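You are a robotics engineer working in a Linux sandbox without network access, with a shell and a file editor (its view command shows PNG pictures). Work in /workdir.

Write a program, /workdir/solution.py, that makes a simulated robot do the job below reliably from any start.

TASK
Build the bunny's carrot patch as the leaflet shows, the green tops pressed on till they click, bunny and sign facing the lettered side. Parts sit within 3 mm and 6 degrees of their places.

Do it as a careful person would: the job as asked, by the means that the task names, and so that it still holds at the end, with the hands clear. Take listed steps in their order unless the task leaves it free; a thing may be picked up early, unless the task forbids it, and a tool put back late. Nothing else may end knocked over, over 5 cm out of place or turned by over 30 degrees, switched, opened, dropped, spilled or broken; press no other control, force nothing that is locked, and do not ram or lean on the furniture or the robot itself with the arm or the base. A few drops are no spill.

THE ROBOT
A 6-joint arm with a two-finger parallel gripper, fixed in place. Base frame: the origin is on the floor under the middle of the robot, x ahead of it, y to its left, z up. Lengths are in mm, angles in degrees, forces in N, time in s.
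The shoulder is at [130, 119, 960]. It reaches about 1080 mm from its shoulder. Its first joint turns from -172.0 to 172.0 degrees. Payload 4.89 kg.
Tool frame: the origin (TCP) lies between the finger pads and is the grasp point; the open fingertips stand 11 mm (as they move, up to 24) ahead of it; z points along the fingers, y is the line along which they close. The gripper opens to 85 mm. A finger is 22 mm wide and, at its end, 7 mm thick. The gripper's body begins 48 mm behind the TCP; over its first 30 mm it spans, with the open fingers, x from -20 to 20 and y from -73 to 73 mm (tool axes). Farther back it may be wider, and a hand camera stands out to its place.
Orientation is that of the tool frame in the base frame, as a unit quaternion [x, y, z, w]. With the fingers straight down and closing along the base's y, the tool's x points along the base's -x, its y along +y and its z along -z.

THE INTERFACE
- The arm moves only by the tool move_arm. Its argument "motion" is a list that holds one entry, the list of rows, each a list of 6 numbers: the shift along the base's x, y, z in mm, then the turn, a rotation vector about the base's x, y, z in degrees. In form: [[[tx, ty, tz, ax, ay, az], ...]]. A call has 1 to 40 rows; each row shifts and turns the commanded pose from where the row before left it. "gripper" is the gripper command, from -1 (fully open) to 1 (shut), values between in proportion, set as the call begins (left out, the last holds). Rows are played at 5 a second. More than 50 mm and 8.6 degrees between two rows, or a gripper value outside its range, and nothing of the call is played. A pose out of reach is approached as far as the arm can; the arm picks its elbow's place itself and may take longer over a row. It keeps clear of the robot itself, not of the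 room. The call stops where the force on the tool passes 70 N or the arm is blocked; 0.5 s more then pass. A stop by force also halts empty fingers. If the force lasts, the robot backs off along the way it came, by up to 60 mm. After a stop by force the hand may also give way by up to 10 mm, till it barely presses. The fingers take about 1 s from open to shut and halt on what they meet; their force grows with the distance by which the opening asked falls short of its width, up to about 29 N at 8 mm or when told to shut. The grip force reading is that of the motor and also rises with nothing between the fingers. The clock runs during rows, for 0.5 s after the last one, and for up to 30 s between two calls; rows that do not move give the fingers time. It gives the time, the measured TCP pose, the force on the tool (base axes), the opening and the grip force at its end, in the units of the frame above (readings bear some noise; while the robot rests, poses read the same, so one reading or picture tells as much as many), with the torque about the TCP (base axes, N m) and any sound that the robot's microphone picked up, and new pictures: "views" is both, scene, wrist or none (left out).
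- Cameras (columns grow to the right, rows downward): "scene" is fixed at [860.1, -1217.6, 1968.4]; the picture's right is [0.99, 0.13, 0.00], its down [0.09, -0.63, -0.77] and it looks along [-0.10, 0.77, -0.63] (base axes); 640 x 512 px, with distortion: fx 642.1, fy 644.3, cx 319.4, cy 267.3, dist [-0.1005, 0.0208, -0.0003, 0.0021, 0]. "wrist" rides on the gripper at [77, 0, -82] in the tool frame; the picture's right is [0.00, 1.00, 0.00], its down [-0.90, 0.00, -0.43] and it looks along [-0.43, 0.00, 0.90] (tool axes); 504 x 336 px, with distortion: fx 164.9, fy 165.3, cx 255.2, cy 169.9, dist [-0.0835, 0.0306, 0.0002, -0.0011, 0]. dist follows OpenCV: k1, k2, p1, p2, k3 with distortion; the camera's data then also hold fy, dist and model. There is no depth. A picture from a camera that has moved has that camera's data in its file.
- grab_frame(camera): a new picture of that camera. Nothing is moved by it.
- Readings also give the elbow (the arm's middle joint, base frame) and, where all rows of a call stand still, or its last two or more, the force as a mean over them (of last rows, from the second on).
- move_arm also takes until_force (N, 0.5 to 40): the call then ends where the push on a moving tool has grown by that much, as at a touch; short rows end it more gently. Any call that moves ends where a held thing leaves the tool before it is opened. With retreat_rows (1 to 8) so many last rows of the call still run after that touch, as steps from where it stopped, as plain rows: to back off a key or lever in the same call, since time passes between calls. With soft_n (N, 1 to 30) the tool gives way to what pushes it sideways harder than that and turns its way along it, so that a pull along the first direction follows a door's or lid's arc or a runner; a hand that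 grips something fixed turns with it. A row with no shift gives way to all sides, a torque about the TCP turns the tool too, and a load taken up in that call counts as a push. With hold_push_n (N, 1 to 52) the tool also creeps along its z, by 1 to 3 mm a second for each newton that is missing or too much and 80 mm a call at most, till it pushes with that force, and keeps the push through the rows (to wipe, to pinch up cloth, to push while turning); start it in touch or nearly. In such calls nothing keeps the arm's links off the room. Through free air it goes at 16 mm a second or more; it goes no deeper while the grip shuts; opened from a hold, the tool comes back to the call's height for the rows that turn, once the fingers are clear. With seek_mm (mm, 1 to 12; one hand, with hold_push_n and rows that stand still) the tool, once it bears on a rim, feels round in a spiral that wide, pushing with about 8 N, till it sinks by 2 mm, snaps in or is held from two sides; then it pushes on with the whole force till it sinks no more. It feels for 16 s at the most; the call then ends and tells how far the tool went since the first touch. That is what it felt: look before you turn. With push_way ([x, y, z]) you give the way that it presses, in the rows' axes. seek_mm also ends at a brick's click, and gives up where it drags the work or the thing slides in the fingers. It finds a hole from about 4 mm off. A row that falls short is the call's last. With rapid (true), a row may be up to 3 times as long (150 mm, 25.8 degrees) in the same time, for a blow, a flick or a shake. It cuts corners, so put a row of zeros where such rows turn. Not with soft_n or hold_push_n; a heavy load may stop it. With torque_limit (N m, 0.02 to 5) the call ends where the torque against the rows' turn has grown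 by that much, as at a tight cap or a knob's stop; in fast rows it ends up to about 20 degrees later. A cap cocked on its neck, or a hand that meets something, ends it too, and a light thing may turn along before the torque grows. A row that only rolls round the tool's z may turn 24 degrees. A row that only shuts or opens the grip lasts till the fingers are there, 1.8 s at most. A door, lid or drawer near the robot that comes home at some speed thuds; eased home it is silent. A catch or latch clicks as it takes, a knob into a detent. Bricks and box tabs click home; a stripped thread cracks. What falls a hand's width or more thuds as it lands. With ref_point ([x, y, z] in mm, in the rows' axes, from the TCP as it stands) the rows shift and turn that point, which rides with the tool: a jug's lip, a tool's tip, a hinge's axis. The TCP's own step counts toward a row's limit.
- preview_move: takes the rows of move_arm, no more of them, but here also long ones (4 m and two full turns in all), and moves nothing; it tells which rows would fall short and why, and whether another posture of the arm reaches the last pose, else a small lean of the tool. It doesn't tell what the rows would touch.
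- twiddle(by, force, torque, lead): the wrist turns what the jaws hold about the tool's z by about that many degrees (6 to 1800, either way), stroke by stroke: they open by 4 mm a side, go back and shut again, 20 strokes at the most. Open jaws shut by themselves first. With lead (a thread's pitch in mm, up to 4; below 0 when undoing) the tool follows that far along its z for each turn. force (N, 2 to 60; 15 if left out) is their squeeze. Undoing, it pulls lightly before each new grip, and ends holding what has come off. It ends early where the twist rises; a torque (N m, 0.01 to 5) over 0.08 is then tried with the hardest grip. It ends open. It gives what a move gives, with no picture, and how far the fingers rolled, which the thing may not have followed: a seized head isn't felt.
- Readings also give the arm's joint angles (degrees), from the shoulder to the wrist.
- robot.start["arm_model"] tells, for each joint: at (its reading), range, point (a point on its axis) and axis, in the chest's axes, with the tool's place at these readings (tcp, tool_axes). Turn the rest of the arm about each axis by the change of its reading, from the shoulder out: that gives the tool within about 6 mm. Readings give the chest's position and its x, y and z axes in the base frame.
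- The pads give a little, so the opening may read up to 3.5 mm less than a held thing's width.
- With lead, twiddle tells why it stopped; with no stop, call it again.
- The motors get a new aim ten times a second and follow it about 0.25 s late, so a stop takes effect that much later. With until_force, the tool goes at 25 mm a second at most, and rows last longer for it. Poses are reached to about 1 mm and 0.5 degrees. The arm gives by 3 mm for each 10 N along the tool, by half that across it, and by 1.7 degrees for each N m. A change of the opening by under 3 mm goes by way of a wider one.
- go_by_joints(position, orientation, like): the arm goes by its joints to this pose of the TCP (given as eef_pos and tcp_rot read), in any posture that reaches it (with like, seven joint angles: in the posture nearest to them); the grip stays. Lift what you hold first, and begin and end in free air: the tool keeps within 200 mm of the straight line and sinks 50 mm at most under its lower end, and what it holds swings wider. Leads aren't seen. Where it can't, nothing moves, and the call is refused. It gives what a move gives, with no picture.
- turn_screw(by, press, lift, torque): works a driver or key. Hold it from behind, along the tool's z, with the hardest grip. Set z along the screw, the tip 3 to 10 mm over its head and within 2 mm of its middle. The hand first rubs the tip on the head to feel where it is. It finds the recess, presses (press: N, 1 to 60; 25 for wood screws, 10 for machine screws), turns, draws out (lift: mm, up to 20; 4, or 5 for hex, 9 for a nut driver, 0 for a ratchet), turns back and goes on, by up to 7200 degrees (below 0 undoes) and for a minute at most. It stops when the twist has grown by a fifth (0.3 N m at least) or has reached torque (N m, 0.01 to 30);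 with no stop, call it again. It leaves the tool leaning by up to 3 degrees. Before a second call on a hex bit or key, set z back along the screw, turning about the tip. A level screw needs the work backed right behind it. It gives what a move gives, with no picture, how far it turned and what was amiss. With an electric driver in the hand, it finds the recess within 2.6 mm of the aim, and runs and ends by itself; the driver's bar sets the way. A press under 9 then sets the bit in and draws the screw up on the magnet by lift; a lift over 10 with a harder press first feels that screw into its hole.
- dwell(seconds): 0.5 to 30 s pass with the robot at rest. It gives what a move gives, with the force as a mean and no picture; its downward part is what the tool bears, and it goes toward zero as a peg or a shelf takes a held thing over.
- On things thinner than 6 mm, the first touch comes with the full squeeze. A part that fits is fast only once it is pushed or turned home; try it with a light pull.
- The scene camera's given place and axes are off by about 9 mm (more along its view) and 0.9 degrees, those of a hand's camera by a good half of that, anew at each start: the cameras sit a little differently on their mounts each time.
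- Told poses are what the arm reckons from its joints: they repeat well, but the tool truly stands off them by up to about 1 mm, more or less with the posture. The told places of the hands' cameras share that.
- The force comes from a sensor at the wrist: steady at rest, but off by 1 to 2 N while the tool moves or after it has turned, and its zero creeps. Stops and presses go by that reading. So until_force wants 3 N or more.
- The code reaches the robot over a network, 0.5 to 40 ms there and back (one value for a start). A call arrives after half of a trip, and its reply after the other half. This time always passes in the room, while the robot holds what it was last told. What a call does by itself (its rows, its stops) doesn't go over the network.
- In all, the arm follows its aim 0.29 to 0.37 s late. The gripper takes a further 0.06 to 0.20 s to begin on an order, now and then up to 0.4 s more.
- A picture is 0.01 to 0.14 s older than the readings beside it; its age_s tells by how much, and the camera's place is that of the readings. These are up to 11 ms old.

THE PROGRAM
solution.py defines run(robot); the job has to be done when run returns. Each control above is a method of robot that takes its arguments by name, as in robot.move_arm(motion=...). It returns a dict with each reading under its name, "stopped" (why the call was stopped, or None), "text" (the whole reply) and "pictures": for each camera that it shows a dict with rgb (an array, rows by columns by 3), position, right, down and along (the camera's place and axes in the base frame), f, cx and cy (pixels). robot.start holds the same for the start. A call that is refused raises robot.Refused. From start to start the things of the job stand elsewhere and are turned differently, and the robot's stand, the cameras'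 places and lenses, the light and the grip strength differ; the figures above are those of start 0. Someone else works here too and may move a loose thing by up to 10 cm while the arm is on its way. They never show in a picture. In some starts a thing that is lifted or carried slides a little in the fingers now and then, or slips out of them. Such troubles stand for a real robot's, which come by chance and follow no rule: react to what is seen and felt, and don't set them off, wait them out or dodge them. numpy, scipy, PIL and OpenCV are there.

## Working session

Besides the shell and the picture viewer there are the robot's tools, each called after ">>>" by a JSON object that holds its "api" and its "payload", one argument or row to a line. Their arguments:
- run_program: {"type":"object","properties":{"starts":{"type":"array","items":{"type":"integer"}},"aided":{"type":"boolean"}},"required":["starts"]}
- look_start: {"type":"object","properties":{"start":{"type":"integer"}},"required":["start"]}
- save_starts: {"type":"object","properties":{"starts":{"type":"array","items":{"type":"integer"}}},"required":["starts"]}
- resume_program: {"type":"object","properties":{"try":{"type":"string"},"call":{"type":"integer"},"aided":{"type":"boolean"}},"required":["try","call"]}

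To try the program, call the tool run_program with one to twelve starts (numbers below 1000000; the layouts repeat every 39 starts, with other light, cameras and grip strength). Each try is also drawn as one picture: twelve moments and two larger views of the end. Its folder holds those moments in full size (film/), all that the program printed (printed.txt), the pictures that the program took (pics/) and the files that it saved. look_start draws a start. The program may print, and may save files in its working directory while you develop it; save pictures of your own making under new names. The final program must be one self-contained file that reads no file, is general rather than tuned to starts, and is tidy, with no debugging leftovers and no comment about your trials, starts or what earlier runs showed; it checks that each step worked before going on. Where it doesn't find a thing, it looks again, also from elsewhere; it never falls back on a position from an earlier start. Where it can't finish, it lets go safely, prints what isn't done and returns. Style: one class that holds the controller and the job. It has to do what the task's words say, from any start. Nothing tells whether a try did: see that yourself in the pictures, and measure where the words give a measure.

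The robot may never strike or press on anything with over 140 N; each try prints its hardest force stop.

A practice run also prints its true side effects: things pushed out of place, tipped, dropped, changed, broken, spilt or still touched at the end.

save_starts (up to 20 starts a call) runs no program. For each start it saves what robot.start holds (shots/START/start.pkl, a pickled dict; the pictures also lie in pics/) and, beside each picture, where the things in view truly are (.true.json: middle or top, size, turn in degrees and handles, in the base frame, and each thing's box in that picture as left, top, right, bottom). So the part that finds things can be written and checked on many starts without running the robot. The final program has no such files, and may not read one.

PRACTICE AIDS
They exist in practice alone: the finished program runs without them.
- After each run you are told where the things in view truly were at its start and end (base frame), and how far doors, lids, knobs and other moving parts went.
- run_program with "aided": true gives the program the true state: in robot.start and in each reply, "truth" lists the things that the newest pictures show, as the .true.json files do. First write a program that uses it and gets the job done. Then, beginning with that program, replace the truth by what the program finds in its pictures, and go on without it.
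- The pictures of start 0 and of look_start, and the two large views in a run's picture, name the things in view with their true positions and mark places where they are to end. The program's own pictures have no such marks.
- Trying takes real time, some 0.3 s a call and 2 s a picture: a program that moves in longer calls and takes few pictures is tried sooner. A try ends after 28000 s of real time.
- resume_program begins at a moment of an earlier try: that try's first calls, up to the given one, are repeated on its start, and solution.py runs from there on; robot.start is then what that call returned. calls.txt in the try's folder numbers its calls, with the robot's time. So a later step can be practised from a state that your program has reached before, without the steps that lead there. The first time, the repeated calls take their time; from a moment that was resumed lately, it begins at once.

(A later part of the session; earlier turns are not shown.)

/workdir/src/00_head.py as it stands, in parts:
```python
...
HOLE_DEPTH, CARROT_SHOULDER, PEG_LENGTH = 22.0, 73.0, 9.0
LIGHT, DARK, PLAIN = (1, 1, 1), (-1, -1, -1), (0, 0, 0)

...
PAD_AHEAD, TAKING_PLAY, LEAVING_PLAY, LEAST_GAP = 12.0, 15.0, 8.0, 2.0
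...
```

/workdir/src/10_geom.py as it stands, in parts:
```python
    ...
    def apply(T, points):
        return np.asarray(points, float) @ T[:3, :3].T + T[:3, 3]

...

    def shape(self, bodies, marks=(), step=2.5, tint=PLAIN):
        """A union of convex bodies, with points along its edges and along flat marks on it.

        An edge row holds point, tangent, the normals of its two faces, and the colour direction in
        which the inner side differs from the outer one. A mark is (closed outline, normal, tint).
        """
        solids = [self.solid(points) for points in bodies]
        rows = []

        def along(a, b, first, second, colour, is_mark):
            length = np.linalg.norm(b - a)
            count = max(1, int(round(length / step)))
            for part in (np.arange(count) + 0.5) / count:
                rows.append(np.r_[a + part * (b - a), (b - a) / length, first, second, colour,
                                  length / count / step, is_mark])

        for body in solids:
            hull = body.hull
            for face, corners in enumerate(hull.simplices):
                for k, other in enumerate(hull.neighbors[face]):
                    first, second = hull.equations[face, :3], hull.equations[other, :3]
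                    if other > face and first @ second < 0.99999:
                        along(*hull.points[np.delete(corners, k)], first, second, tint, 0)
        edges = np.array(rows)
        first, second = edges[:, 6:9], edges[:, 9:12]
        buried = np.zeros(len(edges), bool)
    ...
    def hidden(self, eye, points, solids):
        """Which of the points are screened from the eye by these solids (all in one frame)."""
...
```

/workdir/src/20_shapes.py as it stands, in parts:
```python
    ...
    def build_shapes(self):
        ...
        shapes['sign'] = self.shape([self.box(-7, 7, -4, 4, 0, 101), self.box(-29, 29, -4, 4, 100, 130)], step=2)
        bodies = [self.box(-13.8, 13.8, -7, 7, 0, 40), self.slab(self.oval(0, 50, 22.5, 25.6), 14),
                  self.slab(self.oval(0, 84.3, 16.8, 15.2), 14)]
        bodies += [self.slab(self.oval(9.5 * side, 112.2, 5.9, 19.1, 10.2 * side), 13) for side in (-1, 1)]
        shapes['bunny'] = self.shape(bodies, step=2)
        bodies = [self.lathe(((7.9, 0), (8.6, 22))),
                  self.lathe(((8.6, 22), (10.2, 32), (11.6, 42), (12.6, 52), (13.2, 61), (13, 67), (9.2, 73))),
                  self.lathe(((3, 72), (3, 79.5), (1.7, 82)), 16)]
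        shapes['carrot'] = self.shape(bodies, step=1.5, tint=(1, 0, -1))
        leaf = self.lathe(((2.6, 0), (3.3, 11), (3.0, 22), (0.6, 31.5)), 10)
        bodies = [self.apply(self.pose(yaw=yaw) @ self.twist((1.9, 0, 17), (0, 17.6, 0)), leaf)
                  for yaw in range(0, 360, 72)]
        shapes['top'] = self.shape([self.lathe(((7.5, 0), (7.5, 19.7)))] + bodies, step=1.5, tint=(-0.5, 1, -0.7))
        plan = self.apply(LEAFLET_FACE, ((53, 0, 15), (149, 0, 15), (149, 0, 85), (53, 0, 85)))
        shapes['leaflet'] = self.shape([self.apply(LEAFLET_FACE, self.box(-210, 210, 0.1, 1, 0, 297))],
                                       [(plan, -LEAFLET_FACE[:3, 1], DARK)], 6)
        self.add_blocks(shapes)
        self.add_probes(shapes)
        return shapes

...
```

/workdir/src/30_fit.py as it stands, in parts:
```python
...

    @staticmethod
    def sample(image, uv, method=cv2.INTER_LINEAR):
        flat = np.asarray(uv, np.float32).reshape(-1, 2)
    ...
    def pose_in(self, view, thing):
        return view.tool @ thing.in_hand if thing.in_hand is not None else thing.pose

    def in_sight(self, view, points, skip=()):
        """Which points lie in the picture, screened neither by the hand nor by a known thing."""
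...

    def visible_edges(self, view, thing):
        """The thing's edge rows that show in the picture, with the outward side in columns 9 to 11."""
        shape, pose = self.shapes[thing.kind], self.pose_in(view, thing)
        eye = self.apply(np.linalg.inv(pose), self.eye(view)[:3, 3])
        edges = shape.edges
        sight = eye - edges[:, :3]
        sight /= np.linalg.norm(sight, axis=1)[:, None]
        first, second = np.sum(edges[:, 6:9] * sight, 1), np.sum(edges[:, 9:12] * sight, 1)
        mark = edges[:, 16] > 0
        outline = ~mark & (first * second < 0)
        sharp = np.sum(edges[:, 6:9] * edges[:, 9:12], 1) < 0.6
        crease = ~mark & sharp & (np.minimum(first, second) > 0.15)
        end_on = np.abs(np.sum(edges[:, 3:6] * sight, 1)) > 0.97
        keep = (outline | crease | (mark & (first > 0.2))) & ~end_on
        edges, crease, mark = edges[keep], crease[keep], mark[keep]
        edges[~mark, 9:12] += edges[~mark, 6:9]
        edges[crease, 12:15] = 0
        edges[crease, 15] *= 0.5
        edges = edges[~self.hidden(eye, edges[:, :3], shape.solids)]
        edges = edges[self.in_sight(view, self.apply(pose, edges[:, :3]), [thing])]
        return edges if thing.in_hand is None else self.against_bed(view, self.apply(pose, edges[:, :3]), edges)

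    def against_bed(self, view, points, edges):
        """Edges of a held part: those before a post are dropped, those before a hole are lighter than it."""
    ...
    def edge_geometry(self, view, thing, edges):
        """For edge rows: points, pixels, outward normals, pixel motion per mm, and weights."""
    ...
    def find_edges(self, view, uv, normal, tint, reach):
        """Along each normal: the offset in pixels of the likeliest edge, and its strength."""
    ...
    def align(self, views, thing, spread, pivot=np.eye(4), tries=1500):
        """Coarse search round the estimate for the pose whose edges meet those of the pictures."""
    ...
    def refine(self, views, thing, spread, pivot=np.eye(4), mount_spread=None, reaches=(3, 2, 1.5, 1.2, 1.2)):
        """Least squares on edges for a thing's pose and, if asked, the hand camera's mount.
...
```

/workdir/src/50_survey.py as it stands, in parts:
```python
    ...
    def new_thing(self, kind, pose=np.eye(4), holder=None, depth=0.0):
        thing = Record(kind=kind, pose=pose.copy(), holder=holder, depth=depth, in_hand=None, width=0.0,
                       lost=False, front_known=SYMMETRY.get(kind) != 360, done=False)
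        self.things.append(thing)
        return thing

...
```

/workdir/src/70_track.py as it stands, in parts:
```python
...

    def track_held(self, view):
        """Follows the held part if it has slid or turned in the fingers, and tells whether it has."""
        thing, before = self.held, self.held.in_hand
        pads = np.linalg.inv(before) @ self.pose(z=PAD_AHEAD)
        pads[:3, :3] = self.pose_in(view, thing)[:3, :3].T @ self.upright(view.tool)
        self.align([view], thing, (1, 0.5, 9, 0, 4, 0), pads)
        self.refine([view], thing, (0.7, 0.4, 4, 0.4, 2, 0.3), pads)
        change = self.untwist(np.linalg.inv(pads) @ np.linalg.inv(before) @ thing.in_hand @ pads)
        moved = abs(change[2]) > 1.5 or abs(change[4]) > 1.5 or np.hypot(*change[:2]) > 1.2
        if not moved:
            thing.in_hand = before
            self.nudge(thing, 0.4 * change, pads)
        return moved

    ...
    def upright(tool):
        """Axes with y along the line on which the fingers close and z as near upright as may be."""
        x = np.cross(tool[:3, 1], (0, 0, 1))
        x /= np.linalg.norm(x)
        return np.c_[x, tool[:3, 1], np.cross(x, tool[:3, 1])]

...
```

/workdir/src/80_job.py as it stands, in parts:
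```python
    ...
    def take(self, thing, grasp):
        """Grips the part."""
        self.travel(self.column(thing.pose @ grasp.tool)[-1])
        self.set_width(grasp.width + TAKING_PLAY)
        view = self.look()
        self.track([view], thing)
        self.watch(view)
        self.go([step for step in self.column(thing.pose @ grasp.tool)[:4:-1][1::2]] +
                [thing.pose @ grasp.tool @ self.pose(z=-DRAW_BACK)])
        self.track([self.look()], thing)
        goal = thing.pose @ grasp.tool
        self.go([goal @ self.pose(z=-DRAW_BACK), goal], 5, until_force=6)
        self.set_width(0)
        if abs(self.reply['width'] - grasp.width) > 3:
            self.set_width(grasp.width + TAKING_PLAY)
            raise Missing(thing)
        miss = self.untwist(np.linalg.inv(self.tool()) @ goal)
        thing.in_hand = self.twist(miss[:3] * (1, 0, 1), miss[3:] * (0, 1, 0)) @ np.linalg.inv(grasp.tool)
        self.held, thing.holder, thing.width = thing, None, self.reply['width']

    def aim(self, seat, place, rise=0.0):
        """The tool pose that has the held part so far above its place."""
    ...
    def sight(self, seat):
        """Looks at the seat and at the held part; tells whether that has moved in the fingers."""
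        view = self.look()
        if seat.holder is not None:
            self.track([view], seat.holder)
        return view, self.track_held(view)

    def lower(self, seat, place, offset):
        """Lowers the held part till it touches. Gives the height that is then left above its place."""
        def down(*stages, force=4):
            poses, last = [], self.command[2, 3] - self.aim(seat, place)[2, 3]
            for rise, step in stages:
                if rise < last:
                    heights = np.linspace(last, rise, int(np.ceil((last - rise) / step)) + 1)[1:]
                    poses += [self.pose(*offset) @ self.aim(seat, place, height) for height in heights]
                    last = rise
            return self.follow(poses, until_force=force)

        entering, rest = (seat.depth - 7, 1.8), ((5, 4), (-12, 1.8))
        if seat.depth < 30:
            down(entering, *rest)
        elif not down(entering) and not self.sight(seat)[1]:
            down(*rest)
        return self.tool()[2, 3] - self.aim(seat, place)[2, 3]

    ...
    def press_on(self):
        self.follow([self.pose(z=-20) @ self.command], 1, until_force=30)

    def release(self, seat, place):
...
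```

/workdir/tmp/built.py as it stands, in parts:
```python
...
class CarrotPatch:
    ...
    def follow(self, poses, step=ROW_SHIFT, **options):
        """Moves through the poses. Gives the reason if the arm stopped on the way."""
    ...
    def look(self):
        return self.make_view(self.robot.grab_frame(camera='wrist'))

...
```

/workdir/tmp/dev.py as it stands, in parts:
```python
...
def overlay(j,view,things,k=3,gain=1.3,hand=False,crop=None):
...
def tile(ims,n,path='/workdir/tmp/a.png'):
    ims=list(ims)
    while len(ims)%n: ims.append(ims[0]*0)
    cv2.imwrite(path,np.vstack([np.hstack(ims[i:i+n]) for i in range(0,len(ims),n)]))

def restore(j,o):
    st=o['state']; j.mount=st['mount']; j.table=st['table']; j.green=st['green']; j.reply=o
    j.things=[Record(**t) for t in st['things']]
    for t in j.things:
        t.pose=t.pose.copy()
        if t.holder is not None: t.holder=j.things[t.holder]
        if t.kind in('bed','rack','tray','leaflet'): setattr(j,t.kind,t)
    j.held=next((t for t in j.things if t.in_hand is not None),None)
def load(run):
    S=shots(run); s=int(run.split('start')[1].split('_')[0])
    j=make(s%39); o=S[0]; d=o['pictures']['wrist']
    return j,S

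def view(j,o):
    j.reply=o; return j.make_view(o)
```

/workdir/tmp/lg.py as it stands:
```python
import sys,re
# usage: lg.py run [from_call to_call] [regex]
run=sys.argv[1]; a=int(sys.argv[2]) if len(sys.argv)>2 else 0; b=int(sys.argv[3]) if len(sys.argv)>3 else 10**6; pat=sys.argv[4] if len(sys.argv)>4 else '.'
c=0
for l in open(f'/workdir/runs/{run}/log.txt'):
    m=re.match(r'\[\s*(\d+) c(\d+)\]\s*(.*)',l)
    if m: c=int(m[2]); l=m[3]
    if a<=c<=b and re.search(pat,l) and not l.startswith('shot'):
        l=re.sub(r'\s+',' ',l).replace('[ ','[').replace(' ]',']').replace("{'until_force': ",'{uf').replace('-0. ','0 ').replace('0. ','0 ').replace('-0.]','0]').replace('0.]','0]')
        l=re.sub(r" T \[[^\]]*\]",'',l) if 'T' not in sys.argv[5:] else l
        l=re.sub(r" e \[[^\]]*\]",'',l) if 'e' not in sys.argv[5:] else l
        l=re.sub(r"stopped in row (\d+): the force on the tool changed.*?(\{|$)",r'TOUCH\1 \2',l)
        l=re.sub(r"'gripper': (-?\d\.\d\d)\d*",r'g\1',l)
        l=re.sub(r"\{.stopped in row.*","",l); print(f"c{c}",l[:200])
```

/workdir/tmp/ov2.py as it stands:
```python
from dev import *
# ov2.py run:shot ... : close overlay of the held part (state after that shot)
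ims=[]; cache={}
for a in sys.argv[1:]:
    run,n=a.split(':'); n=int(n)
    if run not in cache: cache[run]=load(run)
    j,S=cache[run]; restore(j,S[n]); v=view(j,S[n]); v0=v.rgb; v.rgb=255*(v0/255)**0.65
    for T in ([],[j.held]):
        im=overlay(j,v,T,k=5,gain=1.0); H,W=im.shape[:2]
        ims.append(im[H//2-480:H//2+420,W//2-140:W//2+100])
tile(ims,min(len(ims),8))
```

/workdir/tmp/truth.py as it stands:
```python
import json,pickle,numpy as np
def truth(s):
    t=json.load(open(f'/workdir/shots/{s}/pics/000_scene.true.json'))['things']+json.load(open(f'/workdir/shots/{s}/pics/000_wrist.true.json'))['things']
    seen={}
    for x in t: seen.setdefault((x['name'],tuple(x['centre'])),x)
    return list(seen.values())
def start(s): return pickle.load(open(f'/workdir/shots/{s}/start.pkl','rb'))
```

View /workdir/tmp/a.png

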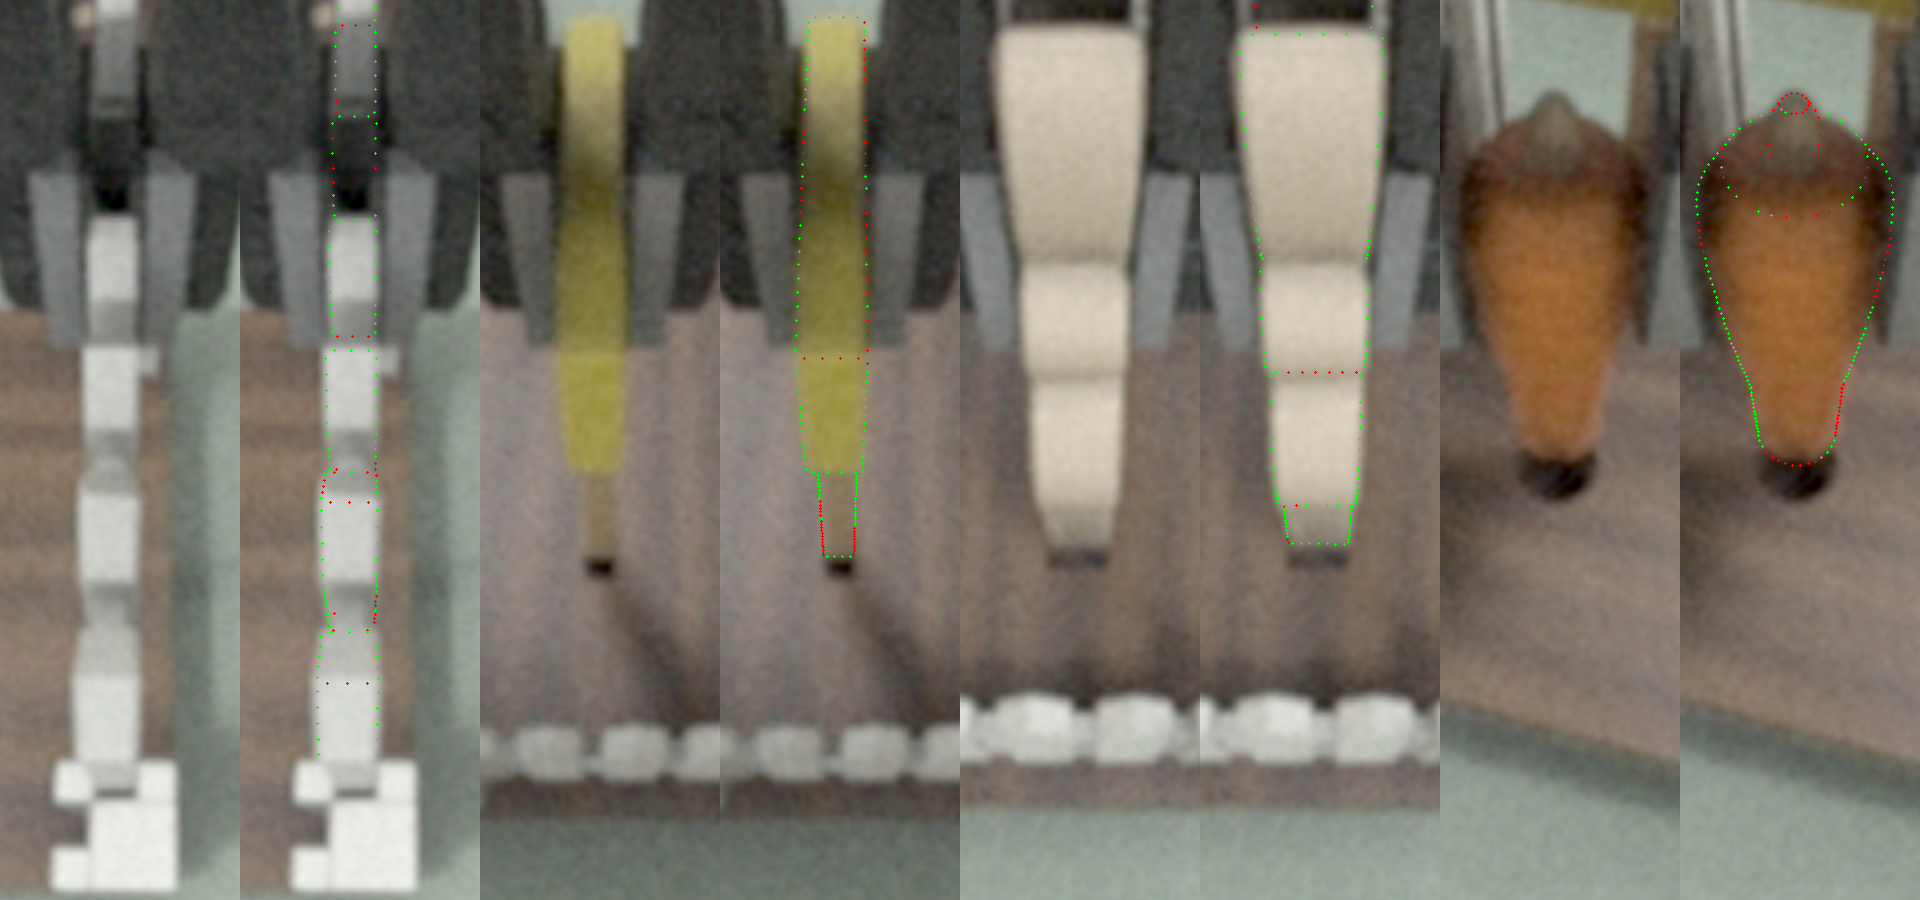

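```bash
cd /workdir && python3 - <<'E'
import re
def sub(f,a,b,n=1):
    s=open(f).read(); assert s.count(a)>=1,(f,a); open(f,'w').write(s.replace(a,b) if n==0 else s.replace(a,b,n))
# tints per body
sub('src/10_geom.py','step=2.5, tint=PLAIN):','step=2.5, tints=()):')
sub('src/10_geom.py','        for body in solids:\n            hull = body.hull','        for body, tint in itertools.zip_longest(solids, tints, fillvalue=PLAIN):\n            hull = body.hull')
sub('src/20_shapes.py',"self.shape(bodies, step=1.5, tint=(1, 0, -1))","self.shape(bodies, step=1.5, tints=[(1, 0, -1)] * 2)")
sub('src/20_shapes.py',"+ bodies, step=1.5, tint=(-0.5, 1, -0.7))","+ bodies, step=1.5, tints=[(-0.5, 1, -0.7)] * 6)")
sub('src/30_fit.py','''    def visible_edges(self, view, thing):
        """The thing's edge rows that show in the picture, with the outward side in columns 9 to 11."""
        shape, pose''','''    def own_edges(self, view, thing):
        """The edge rows that the thing turns to the camera, with the outward side in columns 9 to 11."""
        shape, pose''')
sub('src/30_fit.py',"1) < 0.6\n","1) < 0.75\n")
sub('src/30_fit.py','''        edges = edges[~self.hidden(eye, edges[:, :3], shape.solids)]
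        edges = edges[self.in_sight(view, self.apply(pose, edges[:, :3]), [thing])]
        return edges if thing.in_hand is None else self.against_bed(view, self.apply(pose, edges[:, :3]), edges)
''','''        return edges[~self.hidden(eye, edges[:, :3], shape.solids)]

    def visible_edges(self, view, thing):
        """The thing's edge rows that show in the picture."""
        pose = self.pose_in(view, thing)
        edges = self.own_edges(view, thing) if thing.in_hand is None else thing.noted
        edges = edges[self.in_sight(view, self.apply(pose, edges[:, :3]), [thing])]
        return edges if thing.in_hand is None else self.against_bed(view, self.apply(pose, edges[:, :3]), edges)
''')
s=open('src/70_track.py').read()
a=s.index('    def track_held'); b=s.index('    @staticmethod\n    def upright')
s=s[:a]+'''    def note_held(self, view):
        """Notes where the edges of the part just taken show, so that later pictures can be compared with this one."""
        thing = self.held
        edges = thing.noted = self.own_edges(view, thing)
        if thing.kind in ROUND:
            self.refine([view], thing, (0.5, 0.3, 0.2, 1, 1, 0), self.pad_frame(view.tool))
        points, uv, normal, rate, _ = self.edge_geometry(view, thing, edges)
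        miss, strength = self.find_edges(view, uv, normal, edges[:, 12:15], 1.2 if thing.kind in ROUND else 2.5)
        across = (np.abs(normal[:, 1]) > 0.8) | (thing.kind in ROUND)
        seen = across & (strength > 0.3) & self.in_sight(view, points, [thing])
        shift = np.einsum('nij,nj->ni', np.linalg.pinv(rate), (seen * miss)[:, None] * normal)
        edges[:, :3] += shift @ self.pose_in(view, thing)[:3, :3]
        if thing.kind not in ROUND:
            edges[:, 15] *= np.where(across, 2.0, 0.1)

    def pad_frame(self, tool):
        """The frame, on the held part, about which it slides and turns between the pads."""
        pads = np.linalg.inv(self.held.in_hand) @ self.pose(z=PAD_AHEAD)
        pads[:3, :3] = (tool @ self.held.in_hand)[:3, :3].T @ self.upright(tool)
        return pads

    def track_held(self, view):
        """Follows the held part as it slides or turns in the fingers, and tells whether it has."""
        thing, before, pads = self.held, self.held.in_hand, self.pad_frame(view.tool)
        free = np.array([1, 1, 1, 1, 1, 0.3]) if thing.kind in ROUND else np.array([1, 0.4, 1, 0.05, 1, 0.05])
        stayed = self.refine([view], thing, free * (0.3, 0.2, 0.4, 1, 1, 1), pads, reaches=(1.5, 1.2, 1.2))
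        near, thing.in_hand = thing.in_hand, before
        self.align([view], thing, free * (1.5, 0.5, 9, 7, 7, 7), pads)
        slid = self.refine([view], thing, free * (0.7, 0.3, 3, 2, 2, 2), pads, reaches=(2, 1.5, 1.2, 1.2))
        if slid.support < stayed.support + 0.06:
            thing.in_hand = near
        corners = self.shapes[thing.kind].edges[:, :3]
        return np.abs(self.apply(thing.in_hand, corners) - self.apply(before, corners)).max() > 1.5

'''+s[b:]
open('src/70_track.py','w').write(s)
sub('src/00_head.py',"LIGHT, DARK, PLAIN","ROUND = ('carrot', 'top')\nLIGHT, DARK, PLAIN")
sub('src/50_survey.py',"in_hand=None, width=0.0,","in_hand=None, noted=None, width=0.0,")
sub('src/80_job.py',"""        self.held, thing.holder, thing.width = thing, None, self.reply['width']
""","""        self.held, thing.holder, thing.width = thing, None, self.reply['width']
        self.note_held(self.look())
""")
sub('src/80_job.py',"elif not down(entering) and not self.sight(seat)[1]:","elif not down(entering):")
sub('src/80_job.py',"""        self.follow([self.pose(z=-20) @ self.command], 1, until_force=30)
""","""        for force in (10, 20, 30):
            self.follow([self.pose(z=-20) @ self.command], 1, until_force=force)
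            self.look()
""")
E
tmp/mk.sh stats
```

```text
1554 solution.py
```

>>> {"api": "run_program", "payload": {
  "starts": [8,2],
  "aided": true
}}

```text
start 8: the program ran to its end; ended at 466 s after 271 calls; force stops 0; side effects: none; picture: runs/013_start8/film.png
truly, at the start (base frame, mm): garden bed middle [647.0, -322.0, 783.0], turned -107.0 degrees; short picket fence middle [508.0, -3.0, 772.0], turned -113.0 degrees; short picket fence middle [554.0, -23.0, 772.0], turned -113.0 degrees; long picket fence middle [600.0, -43.0, 772.0], turned -113.0 degrees; long picket fence middle [645.0, -62.0, 772.0], turned -113.0 degrees; wooden carrot middle [465.0, -354.0, 781.0], turned 126.0 degrees; wooden carrot middle [456.0, -712.0, 781.0], turned 93.0 degrees; wooden carrot middle [529.0, -529.0, 781.0], turned 179.0 degrees; wooden bunny middle [703.0, -485.0, 805.0], turned 157.0 degrees; carrot sign middle [699.0, -585.0, 811.0], turned -88.0 degrees; carrot top middle [559.0, -573.0, 787.0], turned -88.0 degrees; carrot top middle [561.0, -635.0, 787.0], turned -88.0 degrees; carrot top middle [563.0, -697.0, 787.0], turned -88.0 degrees; fence holder middle [577.0, -33.0, 750.0], turned -113.0 degrees; leaflet middle [874.0, -330.0, 873.0], turned -90.0 degrees; parts holder middle [631.0, -632.0, 756.0], turned -88.0 degrees
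truly, at the end (base frame, mm): garden bed middle [647.0, -322.0, 783.0], turned -107.0 degrees; short picket fence middle [677.0, -227.0, 796.0], turned 163.0 degrees; short picket fence middle [617.0, -418.0, 796.0], turned 162.0 degrees; long picket fence middle [710.0, -342.0, 796.0], turned -108.0 degrees; long picket fence middle [584.0, -302.0, 796.0], turned 72.0 degrees; wooden carrot middle [638.0, -266.0, 789.0], turned 80.0 degrees; wooden carrot middle [623.0, -314.0, 789.0], turned 16.0 degrees; wooden carrot middle [609.0, -362.0, 789.0], turned 41.0 degrees; wooden bunny middle [658.0, -370.0, 813.0], turned -108.0 degrees; carrot sign middle [699.0, -585.0, 811.0], turned -88.0 degrees; carrot top middle [638.0, -267.0, 845.0], turned -106.0 degrees; carrot top middle [623.0, -315.0, 845.0], turned -109.0 degrees; carrot top middle [610.0, -362.0, 845.0], turned -36.0 degrees; parts holder middle [631.0, -632.0, 756.0], turned -88.0 degrees; leaflet middle [874.0, -330.0, 873.0], turned -90.0 degrees; fence holder middle [577.0, -33.0, 750.0], turned -113.0 degrees
+++-+++++-++

start 2: the program ran to its end; ended at 447 s after 256 calls; force stops 0; side effects: none; picture: runs/013_start2/film.png
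truly, at the start (base frame, mm): garden bed middle [495.0, -385.0, 783.0], turned -76.0 degrees; short picket fence middle [403.0, -75.0, 772.0], turned -110.0 degrees; short picket fence middle [450.0, -93.0, 772.0], turned -110.0 degrees; long picket fence middle [497.0, -110.0, 772.0], turned -110.0 degrees; long picket fence middle [544.0, -127.0, 772.0], turned -110.0 degrees; wooden carrot middle [348.0, -513.0, 781.0], turned -61.0 degrees; wooden carrot middle [557.0, -802.0, 781.0], turned 79.0 degrees; wooden carrot middle [759.0, -655.0, 781.0], turned 151.0 degrees; wooden bunny middle [641.0, -475.0, 805.0], turned 63.0 degrees; carrot sign middle [581.0, -580.0, 811.0], turned -90.0 degrees; carrot top middle [441.0, -564.0, 787.0], turned -90.0 degrees; carrot top middle [441.0, -626.0, 787.0], turned -90.0 degrees; carrot top middle [441.0, -688.0, 787.0], turned -90.0 degrees; leaflet middle [783.0, -371.0, 873.0], turned -91.0 degrees; fence holder middle [473.0, -101.0, 750.0], turned -110.0 degrees; parts holder middle [511.0, -625.0, 756.0], turned -90.0 degrees
truly, at the end (base frame, mm): garden bed middle [495.0, -385.0, 783.0], turned -76.0 degrees; short picket fence middle [470.0, -288.0, 796.0], turned -166.0 degrees; short picket fence middle [518.0, -482.0, 796.0], turned -166.0 degrees; long picket fence middle [558.0, -368.0, 796.0], turned -76.0 degrees; long picket fence middle [430.0, -402.0, 796.0], turned 104.0 degrees; wooden carrot middle [459.0, -342.0, 789.0], turned -62.0 degrees; wooden carrot middle [472.0, -390.0, 789.0], turned -115.0 degrees; wooden carrot middle [484.0, -439.0, 789.0], turned -135.0 degrees; wooden bunny middle [530.0, -420.0, 813.0], turned -76.0 degrees; carrot sign middle [509.0, -338.0, 813.0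], turned -76.0 degrees; carrot top middle [458.0, -342.0, 845.0], turned -148.0 degrees; carrot top middle [472.0, -391.0, 845.0], turned -74.0 degrees; carrot top middle [483.0, -439.0, 845.0], turned -149.0 degrees; parts holder middle [511.0, -625.0, 756.0], turned -90.0 degrees; leaflet middle [783.0, -371.0, 873.0], turned -91.0 degrees; fence holder middle [473.0, -101.0, 750.0], turned -110.0 degrees
+++++++++--+
```

```bash
cd /workdir/tmp; python3 lg.py 013_start8 0 1000 'install|DROP|TROUBLE|MOVED|^=' | cut -c1-170 | tail -n +5| tr '\n' ';' ; echo; python3 lg.py 013_start8 85 112 'plan|fit|watch|TROUB|>' | cut -c1-150; grep -n "install top" ../runs/013_start8/log.txt
```

```text
c27 = True;c27 = True;c27 > install long fence;c42 = 0.38208670129404254;c45 = True;c45 > install short fence;c60 = -0.1987650141057884;c63 = True;c63 > install short fence;c78 = -0.05235450131306152;c81 = True;c81 > install sign;c83 = 0.7989815611990013;c86 ! TROUBLE the sign is not where it was;c102 ! TROUBLE the sign is not to be found;c102 > install bunny;c104 = -0.5438999226240929;c118 = 17.88806379617415;c122 = -0.6890796272521129;c125 = True;c125 > install carrot;c139 = -0.1358293039425007;c142 = True;c142 > install carrot;c156 = -0.49719884508726864;c159 = True;c159 > install carrot;c173 = -0.7839904168571366;c176 = True;c176 > install top;c190 = 7.244722534489938;c194 = 7.290454142739918;c198 = -1.4892081260322811;c207 = True;c207 > install top;c221 = -1.0427487498766368;c229 ! TROUBLE the arm fell short of its aim;c229 > install top;c243 = -0.3329507848184221;c252 = True;c252 > install long fence;c267 = -0.6240744796012905;c270 = True;
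c85 move t155 1 {g0.45} -> [699.2, -585.1, 922.0] err [0 -0.4 -0.4 0 -0.1 0.2] F [1.5, -0.7, -0.5] w 22.8 0.0 
c86 fit tray [32] sup 0.60 amt 164 d [3.4 -0.2 -0.2 0 0 0.1] vs truth [-0.6 -2.7 -4.1] yaw -0.4 tilt 0.0/0
c86 fit sign [32] sup 0.35 amt 83 d [-0.5 0.2 -0.2 -0.1 0 0.4] vs truth [0.4 -2.5 -0.3] yaw -0.0 tilt 0.0/0
c86 ! TROUBLE the sign is not where it was
c86 > find_again sign
c87 move t157 10 -> [721.7, -567.6, 973.4] err [0.4 0 0.2 -0.2 0.1 0] F [2.9, -0.4, -0.6] w 22.8 0.1 
c89 move t161 16 -> [665.6, -553.9, 970.3] err [0.3 -0.6 0.6 0.1 0.1 0.1] F [0.9, 0.1, -0.7] w 22.8 0.1 
c91 move t165 16 -> [678.8, -611.3, 972.7] err [0 -0.2 -0.5 0 -0.2 -0.1] F [-1.8, 0.5, -0.2] w 22.8 0.1 
c92 > search sign
c93 move t172 29 -> [720.8, -567.6, 973.1] err [-0.5 0 -0.1 -0.2 -0.1 0.1] F [2.9, -0.6, -0.9] w 22.8 0.0 
c95 move t175 16 -> [664.8, -553.6, 969.7] err [-0.5 -0.3 0 0.1 0.1 0] F [1.1, 0.0, -0.4] w 22.8 0.0 
c97 move t179 16 -> [678.7, -611.5, 973.1] err [-0.1 -0.4 -0.1 -0.1 0 0.2] F [-1.6, 0.3, 0.1] w 22.8 0.1 
c99 move t187 35 -> [676.3, -586.2, 973.9] err [-0.4 -0.7 -0.4 -0.2 -0.2 0.1] F [3.3, -0.1, -1.0] w 22.8 0.0 
c101 move t193 29 -> [601.4, -598.8, 949.9] err [0.1 -0.6 -0.4 0.2 0 0] F [0.3, 0.4, -0.4] w 22.8 0.1 
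c102 ! TROUBLE the sign is not to be found
c102 > install bunny
c102 > find_front bunny
c103 move t196 10 -> [677.9, -534.7, 958.0] err [0 -0.1 0.1 0.1 0 0] F [-1.9, 0.6, -0.5] w 22.8 0.0 
c104 fit bunny [41] sup 0.61 amt 151 d [0.9 0.7 0.1 0 0 -2.4] vs truth [0.8 1. 0.8] yaw 177.0 tilt 0.0/0
c104 > front_shown bunny
c104 plan bunny [704. -484.] -> bed 1 (14.4, array([0., 0., 100]), 0)
c104 > take bunny
c105 move t200 16 -> [703.5, -484.3, 921.9] err [-0.3 -0.3 -0.5 0.3 0.2 0.2] F [0.5, -0.7, -0.1] w 22.8 0.0 
c106 move t201 1 {g0.30} -> [703.5, -484.3, 921.9] err [-0.3 -0.3 -0.5 0.3 0.2 0.2] F [0.7, -0.6, -0.3] w 30.0 0.0 
c107 fit bunny [42] sup 0.56 amt 107 d [-0.7 0.2 0 0 0 3.8] vs truth [1.3 0.5 0.8] yaw 0.9 tilt 0.0/0
c107 watch bed 0.74 328
c107 watch tray 0.75 245
c107 watch carrot 0.00 0
c107 watch carrot 0.79 143
c107 watch bunny 0.56 107
c108 move t203 4 -> [703.6, -484.6, 882.3] err [-0.7 -0.1 0 0.2 0.1 0.1] F [0.7, 0.0, -0.4] w 30.0 0.1 
c109 fit bunny [43] sup 0.56 amt 149 d [0.2 0.5 -0.3 0 0 -1.8] vs truth [0.9 0.1 0.6] yaw -0.9 tilt 0.0/0
c110 move t206 11 {uf6} -> [703.0, -485.3, 840.1] err [-0.9 -0.4 0 0.2 0.1 0.2] F [0.1, -0.4, 0.3] w 30.0 0.0 
c111 move t207 1 {'gripper': 1.0} -> [703.0, -485.3, 840.2] err [-0.9 -0.4 0.1 0.2 0.1 0.2] F [-0.1, 0.0, 0.2] w 14.4 38.0 
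c112 > set_down
424:[ 612 c176]  > install top
495:[ 762 c207]  > install top
540:[ 857 c229]  > install top
```

View /workdir/runs/013_start2/film.png

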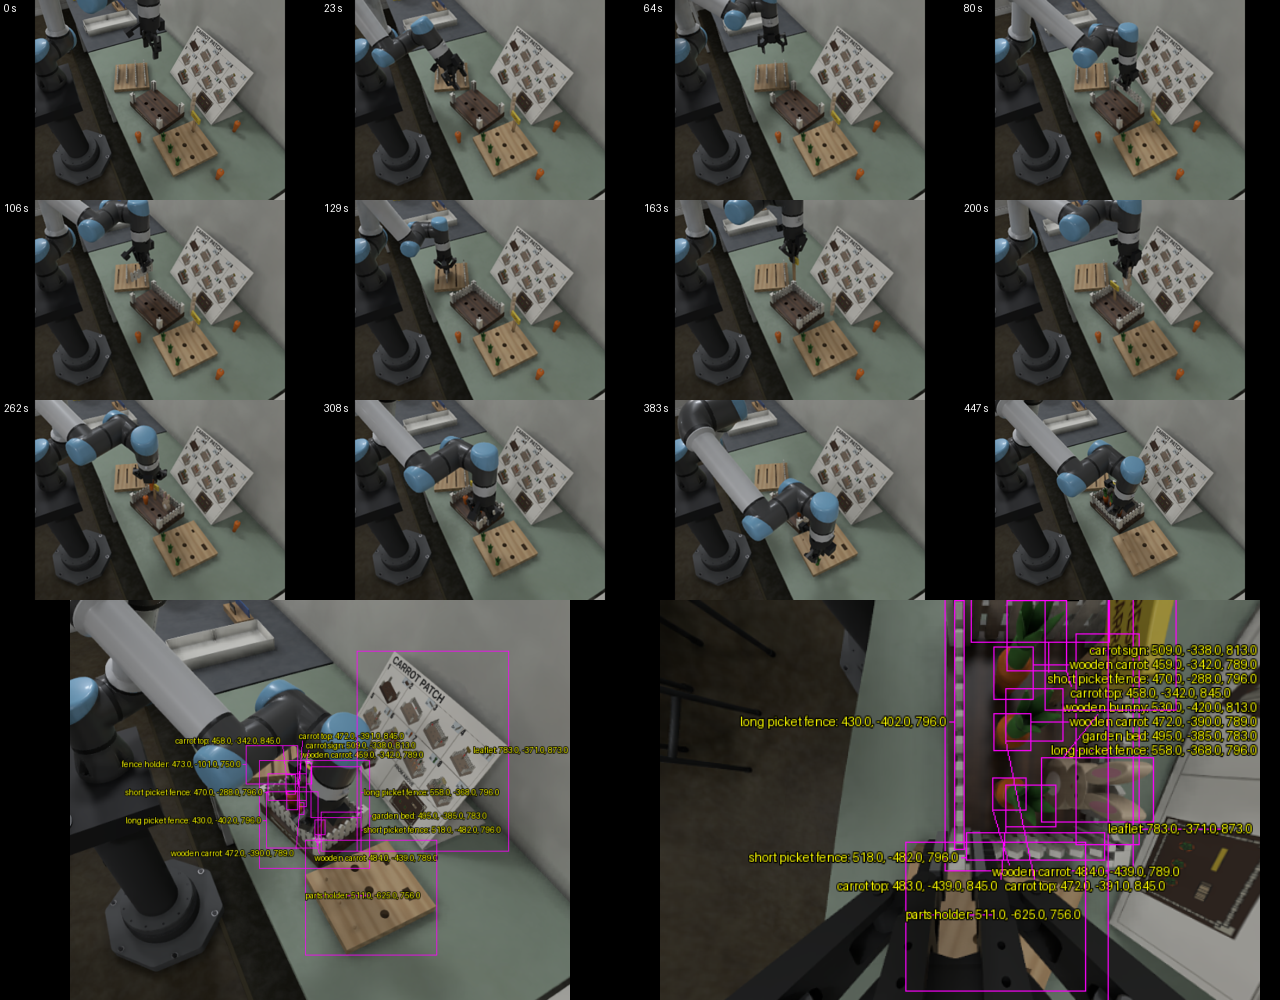

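```bash
cd /workdir/tmp && python3 lg.py 013_start8 184 229 'move|held|TROUB|fit (top|carrot)' | cut -c1-200; grep -o "sound[^,]*" ../runs/013_start*/log.txt | sort | uniq -c
```

```text
c185 move t333 16 -> [638.7, -266.2, 932.7] err [-0.6 -0.1 0 0 -0.1 0] F [0.5, -0.3, -0.8] w 21.6 35.8 
c186 fit carrot [70] sup 0.72 amt 65 d [-0.8 0 0 0 0 0] vs truth [0.4 -0.4 0.5] yaw -126.6 tilt 0.0/0
c186 held top 70 d [0.1 -0.1 0.1 -0.1 -0.1 0] before vs truth [1.7 -0.8 -1.1] yaw -1.6 tilt 0.1/0 after vs truth [1.7 -0.9 -1.1] yaw -1.6 tilt 0.1/0
c187 move t335 5 -> [637.9, -265.7, 880.6] err [-0.5 0 -0.2 -0.1 0 0] F [0.9, -0.2, -0.1] w 21.6 35.6 
c188 fit carrot [71] sup 0.64 amt 82 d [-0.2 0 0 0 0 0] vs truth [0.2 0.1 0.3] yaw -126.6 tilt 0.0/0
c188 held top 71 d [0 0 -0.1 -0.1 0 0] before vs truth [1.9 -1.4 -1.2] yaw -1.6 tilt 0.1/0 after vs truth [1.9 -1.4 -1.2] yaw -1.6 tilt 0.1/0
c189 move t336 2 -> [637.6, -265.3, 866.8] err [-0.6 -0.1 -1. 0 0.1 0] F [0.3, -0.1, -0.2] w 21.6 35.5 
c190 move t338 16 {uf4} -> [638.1, -265.2, 861.0] err [-0.1 0 19.2 0 0.2 0] F [-0.4, 0.0, 0.8] w 21.6 35.8 TOUCH7 
c191 move t339 3 -> [638.2, -265.0, 880.3] err [0 0.2 -0.5 0 0.1 0] F [-0.1, -0.2, 0.0] w 21.6 35.6 
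c192 fit carrot [72] sup 0.68 amt 82 d [-0.2 0.1 0 0 0 0] vs truth [0.3 0.2 0.3] yaw -126.6 tilt 0.1/0
c192 held top 72 d [0.1 0 0 0 -0.1 0] before vs truth [2.2 -0.7 -1.5] yaw -1.6 tilt 0.1/1 after vs truth [2.2 -0.7 -1.6] yaw -1.6 tilt 0.1/1
c193 move t340 2 -> [638.1, -264.9, 867.4] err [-0.3 0.2 -0.3 0 0.1 0] F [0.0, 0.3, -0.7] w 21.6 35.6 
c194 move t342 16 {uf4} -> [638.2, -265.2, 861.0] err [-0.2 -0.1 19.3 0 0.1 0] F [0.1, -0.1, 1.3] w 21.6 35.7 TOUCH7 
c195 move t344 3 -> [638.1, -265.2, 880.5] err [-0.3 -0.1 -0.2 0 0.1 0] F [0.3, -0.1, 0.0] w 21.6 36.1 
c196 fit carrot [73] sup 0.72 amt 82 d [0.1 -0.1 0 0 0 0] vs truth [0.3 0.1 0.4] yaw -126.6 tilt 0.1/0
c196 held top 73 d [0 0 0 -0.1 0.1 0] before vs truth [2.1 -0.9 -1.4] yaw -1.6 tilt 0.1/1 after vs truth [2.1 -0.9 -1.4] yaw -1.6 tilt 0.1/1
c197 move t345 2 -> [638.5, -265.4, 867.5] err [-0.8 -0.2 -0.4 0 0.2 0] F [-0.2, -0.4, 0.2] w 21.6 35.8 
c198 move t348 16 {uf4} -> [639.4, -266.5, 852.4] err [0.1 -1.3 10.5 -0.3 0.2 0] F [-0.2, -0.8, 0.3] w 21.6 35.8 TOUCH12 {'heard': 'snap'}
c199 move t350 21 {uf10} -> [638.6, -265.9, 852.2] err [-0.9 -0.4 19.8 -0.5 -0.2 0] F [0.2, -1.2, 1.0] w 21.6 35.5 TOUCH7 
c201 move t353 21 {uf20} -> [638.8, -266.3, 848.6] err [-0.5 -0.6 16.4 0 -0.3 0] F [0.5, -1.2, 1.3] w 20.4 36.2 TOUCH15 
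c203 move t358 21 {uf30} -> [640.2, -266.4, 844.4] err [0.9 -0.7 15.8 -0.1 -0.1 0] F [1.2, -1.5, 4.9] w 19.2 36.0 TOUCH20 
c205 move t360 1 {g0.30} -> [640.2, -266.5, 844.5] err [0.7 -0.4 0.1 -0.1 -0.1 0] F [0.1, -0.1, 0.6] w 30.0 0.0 
c206 move t362 6 -> [638.6, -264.4, 885.3] err [-1.1 1.2 -1.1 0.3 0.4 0] F [0.3, -0.3, -0.1] w 30.0 0.1 
c207 fit carrot [77] sup 0.73 amt 55 d [0.9 0 0 0 0 0] vs truth [0.6 -0.3 0.4] yaw -127.6 tilt 0.1/0
c207 fit top [77] sup 0.47 amt 155 d [0 -0.1 0 0 -0.3 0] vs truth [0.6 0.9 0.1] yaw -1.6 tilt 0.3/0
c208 move t368 16 -> [565.3, -635.1, 921.6] err [-0.4 -0.2 -0.8 0.3 0.1 0.1] F [0.5, -0.8, 0.7] w 30.0 0.2 
c209 move t369 1 {g0.16} -> [565.4, -635.0, 921.6] err [-0.3 -0.1 -0.7 0.3 0.1 0.1] F [0.1, -0.5, 0.7] w 35.2 0.0 
c210 fit top [78] sup 0.61 amt 81 d [0.3 0 0.1 0 0 0] vs truth [-0.3 0.6 0.5] yaw -0.4 tilt 0.0/0
c211 move t371 5 -> [560.6, -634.2, 838.3] err [-0.1 0.2 -0.6 0.3 0 0.1] F [-0.1, 0.0, 0.7] w 35.2 0.0 
c212 fit top [79] sup 0.55 amt 153 d [0 0 0 0 0 0.3] vs truth [-0.2 0.8 0.9] yaw -0.1 tilt 0.1/0
c213 move t374 11 {uf6} -> [560.5, -634.2, 796.8] err [-0.3 0 -0.5 0.3 0 -0.3] F [0.0, -0.3, 0.2] w 35.2 0.1 
c214 move t376 1 {'gripper': 1.0} -> [560.5, -634.2, 796.8] err [-0.3 0 -0.5 0.3 0 0.2] F [-0.1, -0.4, 0.2] w 21.6 35.8 
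c216 move t379 16 -> [623.0, -313.2, 932.6] err [-0.5 1.1 -0.2 0.2 -0.2 0.3] F [0.5, -0.3, -0.5] w 21.6 35.4 
c217 fit carrot [81] sup 0.68 amt 64 d [-0.6 -0.1 0 0 0 0] vs truth [-0.6 0.5 0.6] yaw -95.6 tilt 0.0/0
c217 held top 81 d [0.1 -0.1 0 -0.1 0 0] before vs truth [0.2 1. -0.3] yaw 0.6 tilt 0.3/1 after vs truth [0.2 0.9 -0.3] yaw 0.6 tilt 0.3/1
c218 move t381 5 -> [623.3, -313.7, 880.9] err [0.1 -0.1 -0.1 0.3 -0.1 0.2] F [0.8, 0.1, 0.2] w 21.6 35.4 
c219 fit carrot [82] sup 0.62 amt 81 d [-0.3 0.1 0 0 0 0] vs truth [-0.2 0.3 0.8] yaw -95.6 tilt 0.0/0
c219 held top 82 d [-0.1 0.1 -0.1 0.1 0.1 0] before vs truth [0.5 0.4 0] yaw 0.6 tilt 0.3/1 after vs truth [0.5 0.5 -0.1] yaw 0.7 tilt 0.4/1
c220 move t382 2 -> [623.0, -313.8, 867.7] err [-0.6 0 -0.7 0.3 -0.2 0.3] F [0.3, -0.1, -0.3] w 21.6 35.8 
c221 move t385 16 {uf4} -> [623.6, -314.7, 853.4] err [0 -0.9 11. 0.2 -0.2 0.2] F [0.0, -1.3, 1.0] w 21.6 35.3 TOUCH11 {'heard': 'snap'}
c222 move t387 21 {uf10} -> [623.4, -314.2, 853.4] err [-0.2 -0.2 20 -0.2 -0.4 0.2] F [-0.1, -0.6, 0.9] w 21.6 35.4 TOUCH7 
c224 move t390 21 {uf20} -> [624.4, -314.7, 853.2] err [0.8 -0.7 19.8 0 0 -0.2] F [0.9, -1.1, 3.1] w 21.6 35.3 TOUCH11 
c226 move t395 21 {uf30} -> [624.8, -315.4, 844.7] err [1.1 -1.4 11.5 -0.2 -0.5 -0.2] F [-0.1, 0.7, 25.7] w 19.6 36.2 
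c228 move t397 1 {g0.30} -> [624.7, -315.1, 845.1] err [-0.1 0.3 0.4 -0.1 0.1 0] F [-0.2, 0.0, -0.1] w 29.2 0.1 
c229 move t399 6 -> [622.2, -314.6, 874.8] err [-1.8 1.5 -11.9 0.2 0.5 0] F [-0.5, 0.2, -0.3] w 29.2 0.1 
c229 ! TROUBLE the arm fell short of its aim
```

```bash
cd /workdir/tmp && grep " c22[6-9]\]" ../runs/013_start8/log.txt | cut -c150-420; python3 lg.py 013_start8 176 184 'plan|move|fit' | cut -c1-160; python3 ov2.py 013_start8:70 013_start8:71 013_start8:81 013_start8:82; cp a.png b.png; cat > ov3.py <<'E'
from dev import *
# ov3.py run:shot:kind,kind ... : whole-picture overlay (state after that shot)
ims=[]; cache={}
for a in sys.argv[1:]:
    run,n,kinds=(a.split(':')+[''])[:3]; n=int(n)
    if run not in cache: cache[run]=load(run)
    j,S=cache[run]; restore(j,S[min(n+1,len(S)-1)]); v=view(j,S[n]); v.rgb=255*(v.rgb/255)**0.7
    ims.append(overlay(j,v,[t for t in j.things if any(k and k in t.kind for k in kinds.split(','))],k=2,gain=1.0))
tile(ims,min(len(ims),2))
E
python3 ov3.py 013_start8:31:tray,sign,top 013_start8:32:tray,sign,top
```

```text
, -0.01] w 19.6 36.2  


.02, -0.03, -0.01] w 29.2 0.1  
0.1  




c176 fit bed [66] sup 0.66 amt 492 d [0 -0.1 -0.1 0 0 0.1] vs truth [0 0.4 0.5] yaw -0.6 tilt 0.0/0
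c176 fit carrot [66] sup 0.74 amt 94 d [0.1 -0.1 -0.6 -0.2 0 0] vs truth [1. 0.8 -0.1] yaw -179.6 tilt 0.2/0
c176 plan top [559. -575.] -> carrot 5 (20.4, array([0., 0., 33.]), 0)
c176 plan top [560 -637.] -> carrot 5 (20.4, array([0., 0., 33.]), 0)
c176 plan top [562. -699.] -> carrot 5 (20.4, array([0., 0., 33.]), 0)
c176 plan top [559. -575.] -> carrot 5 (20.4, array([0., 0., 33.]), 0)
c177 move t322 14 -> [558.3, -574.4, 922.5] err [-0.3 0.3 0.1 0.1 -0.1 0.2] F [1.8, 0.3, -0.2] w 34.1 0.1 
c178 move t323 1 {g0.16} -> [558.4, -574.2, 922.5] err [-0.2 0.5 0.1 0.1 -0.1 0.2] F [1.9, 0.0, -0.2] w 35.2 0.1 
c179 fit tray [67] sup 0.63 amt 149 d [-2.3 3.8 -0.1 0 0 -0.1] vs truth [3.1 -0.3 -4.2] yaw -0.5 tilt 0.0/0
c179 fit top [67] sup 0.45 amt 71 d [0.4 -1.4 -0.1 0.1 0 -0.6] vs truth [2. 0.4 0.3] yaw -1.1 tilt 0.1/0
c180 move t325 5 -> [560.6, -573.2, 838.8] err [-0.2 -0.5 0.1 0.1 0 0.4] F [1.7, -0.2, -0.1] w 35.2 0.1 
c181 fit tray [68] sup 0.57 amt 189 d [0.8 1.6 -0.4 0 0 0] vs truth [4.7 -1.1 -4.6] yaw -0.5 tilt 0.0/0
c181 fit top [68] sup 0.45 amt 139 d [-0.3 -1.7 -0.1 0.2 0 -0.9] vs truth [1.8 0 -0.2] yaw -2.0 tilt 0.4/0
c182 move t328 11 {uf6} -> [560.6, -573.1, 795.7] err [-0.2 -0.1 -0.5 0.1 0.2 0.3] F [0.3, 0.2, 0.0] w 35.2 0.0 
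c183 move t329 1 {'gripper': 1.0} -> [560.6, -573.1, 795.7] err [-0.2 -0.1 -0.5 0.1 0.2 -0.2] F [0.0, 0.2, 0.2] w 21.6 36.0 
```

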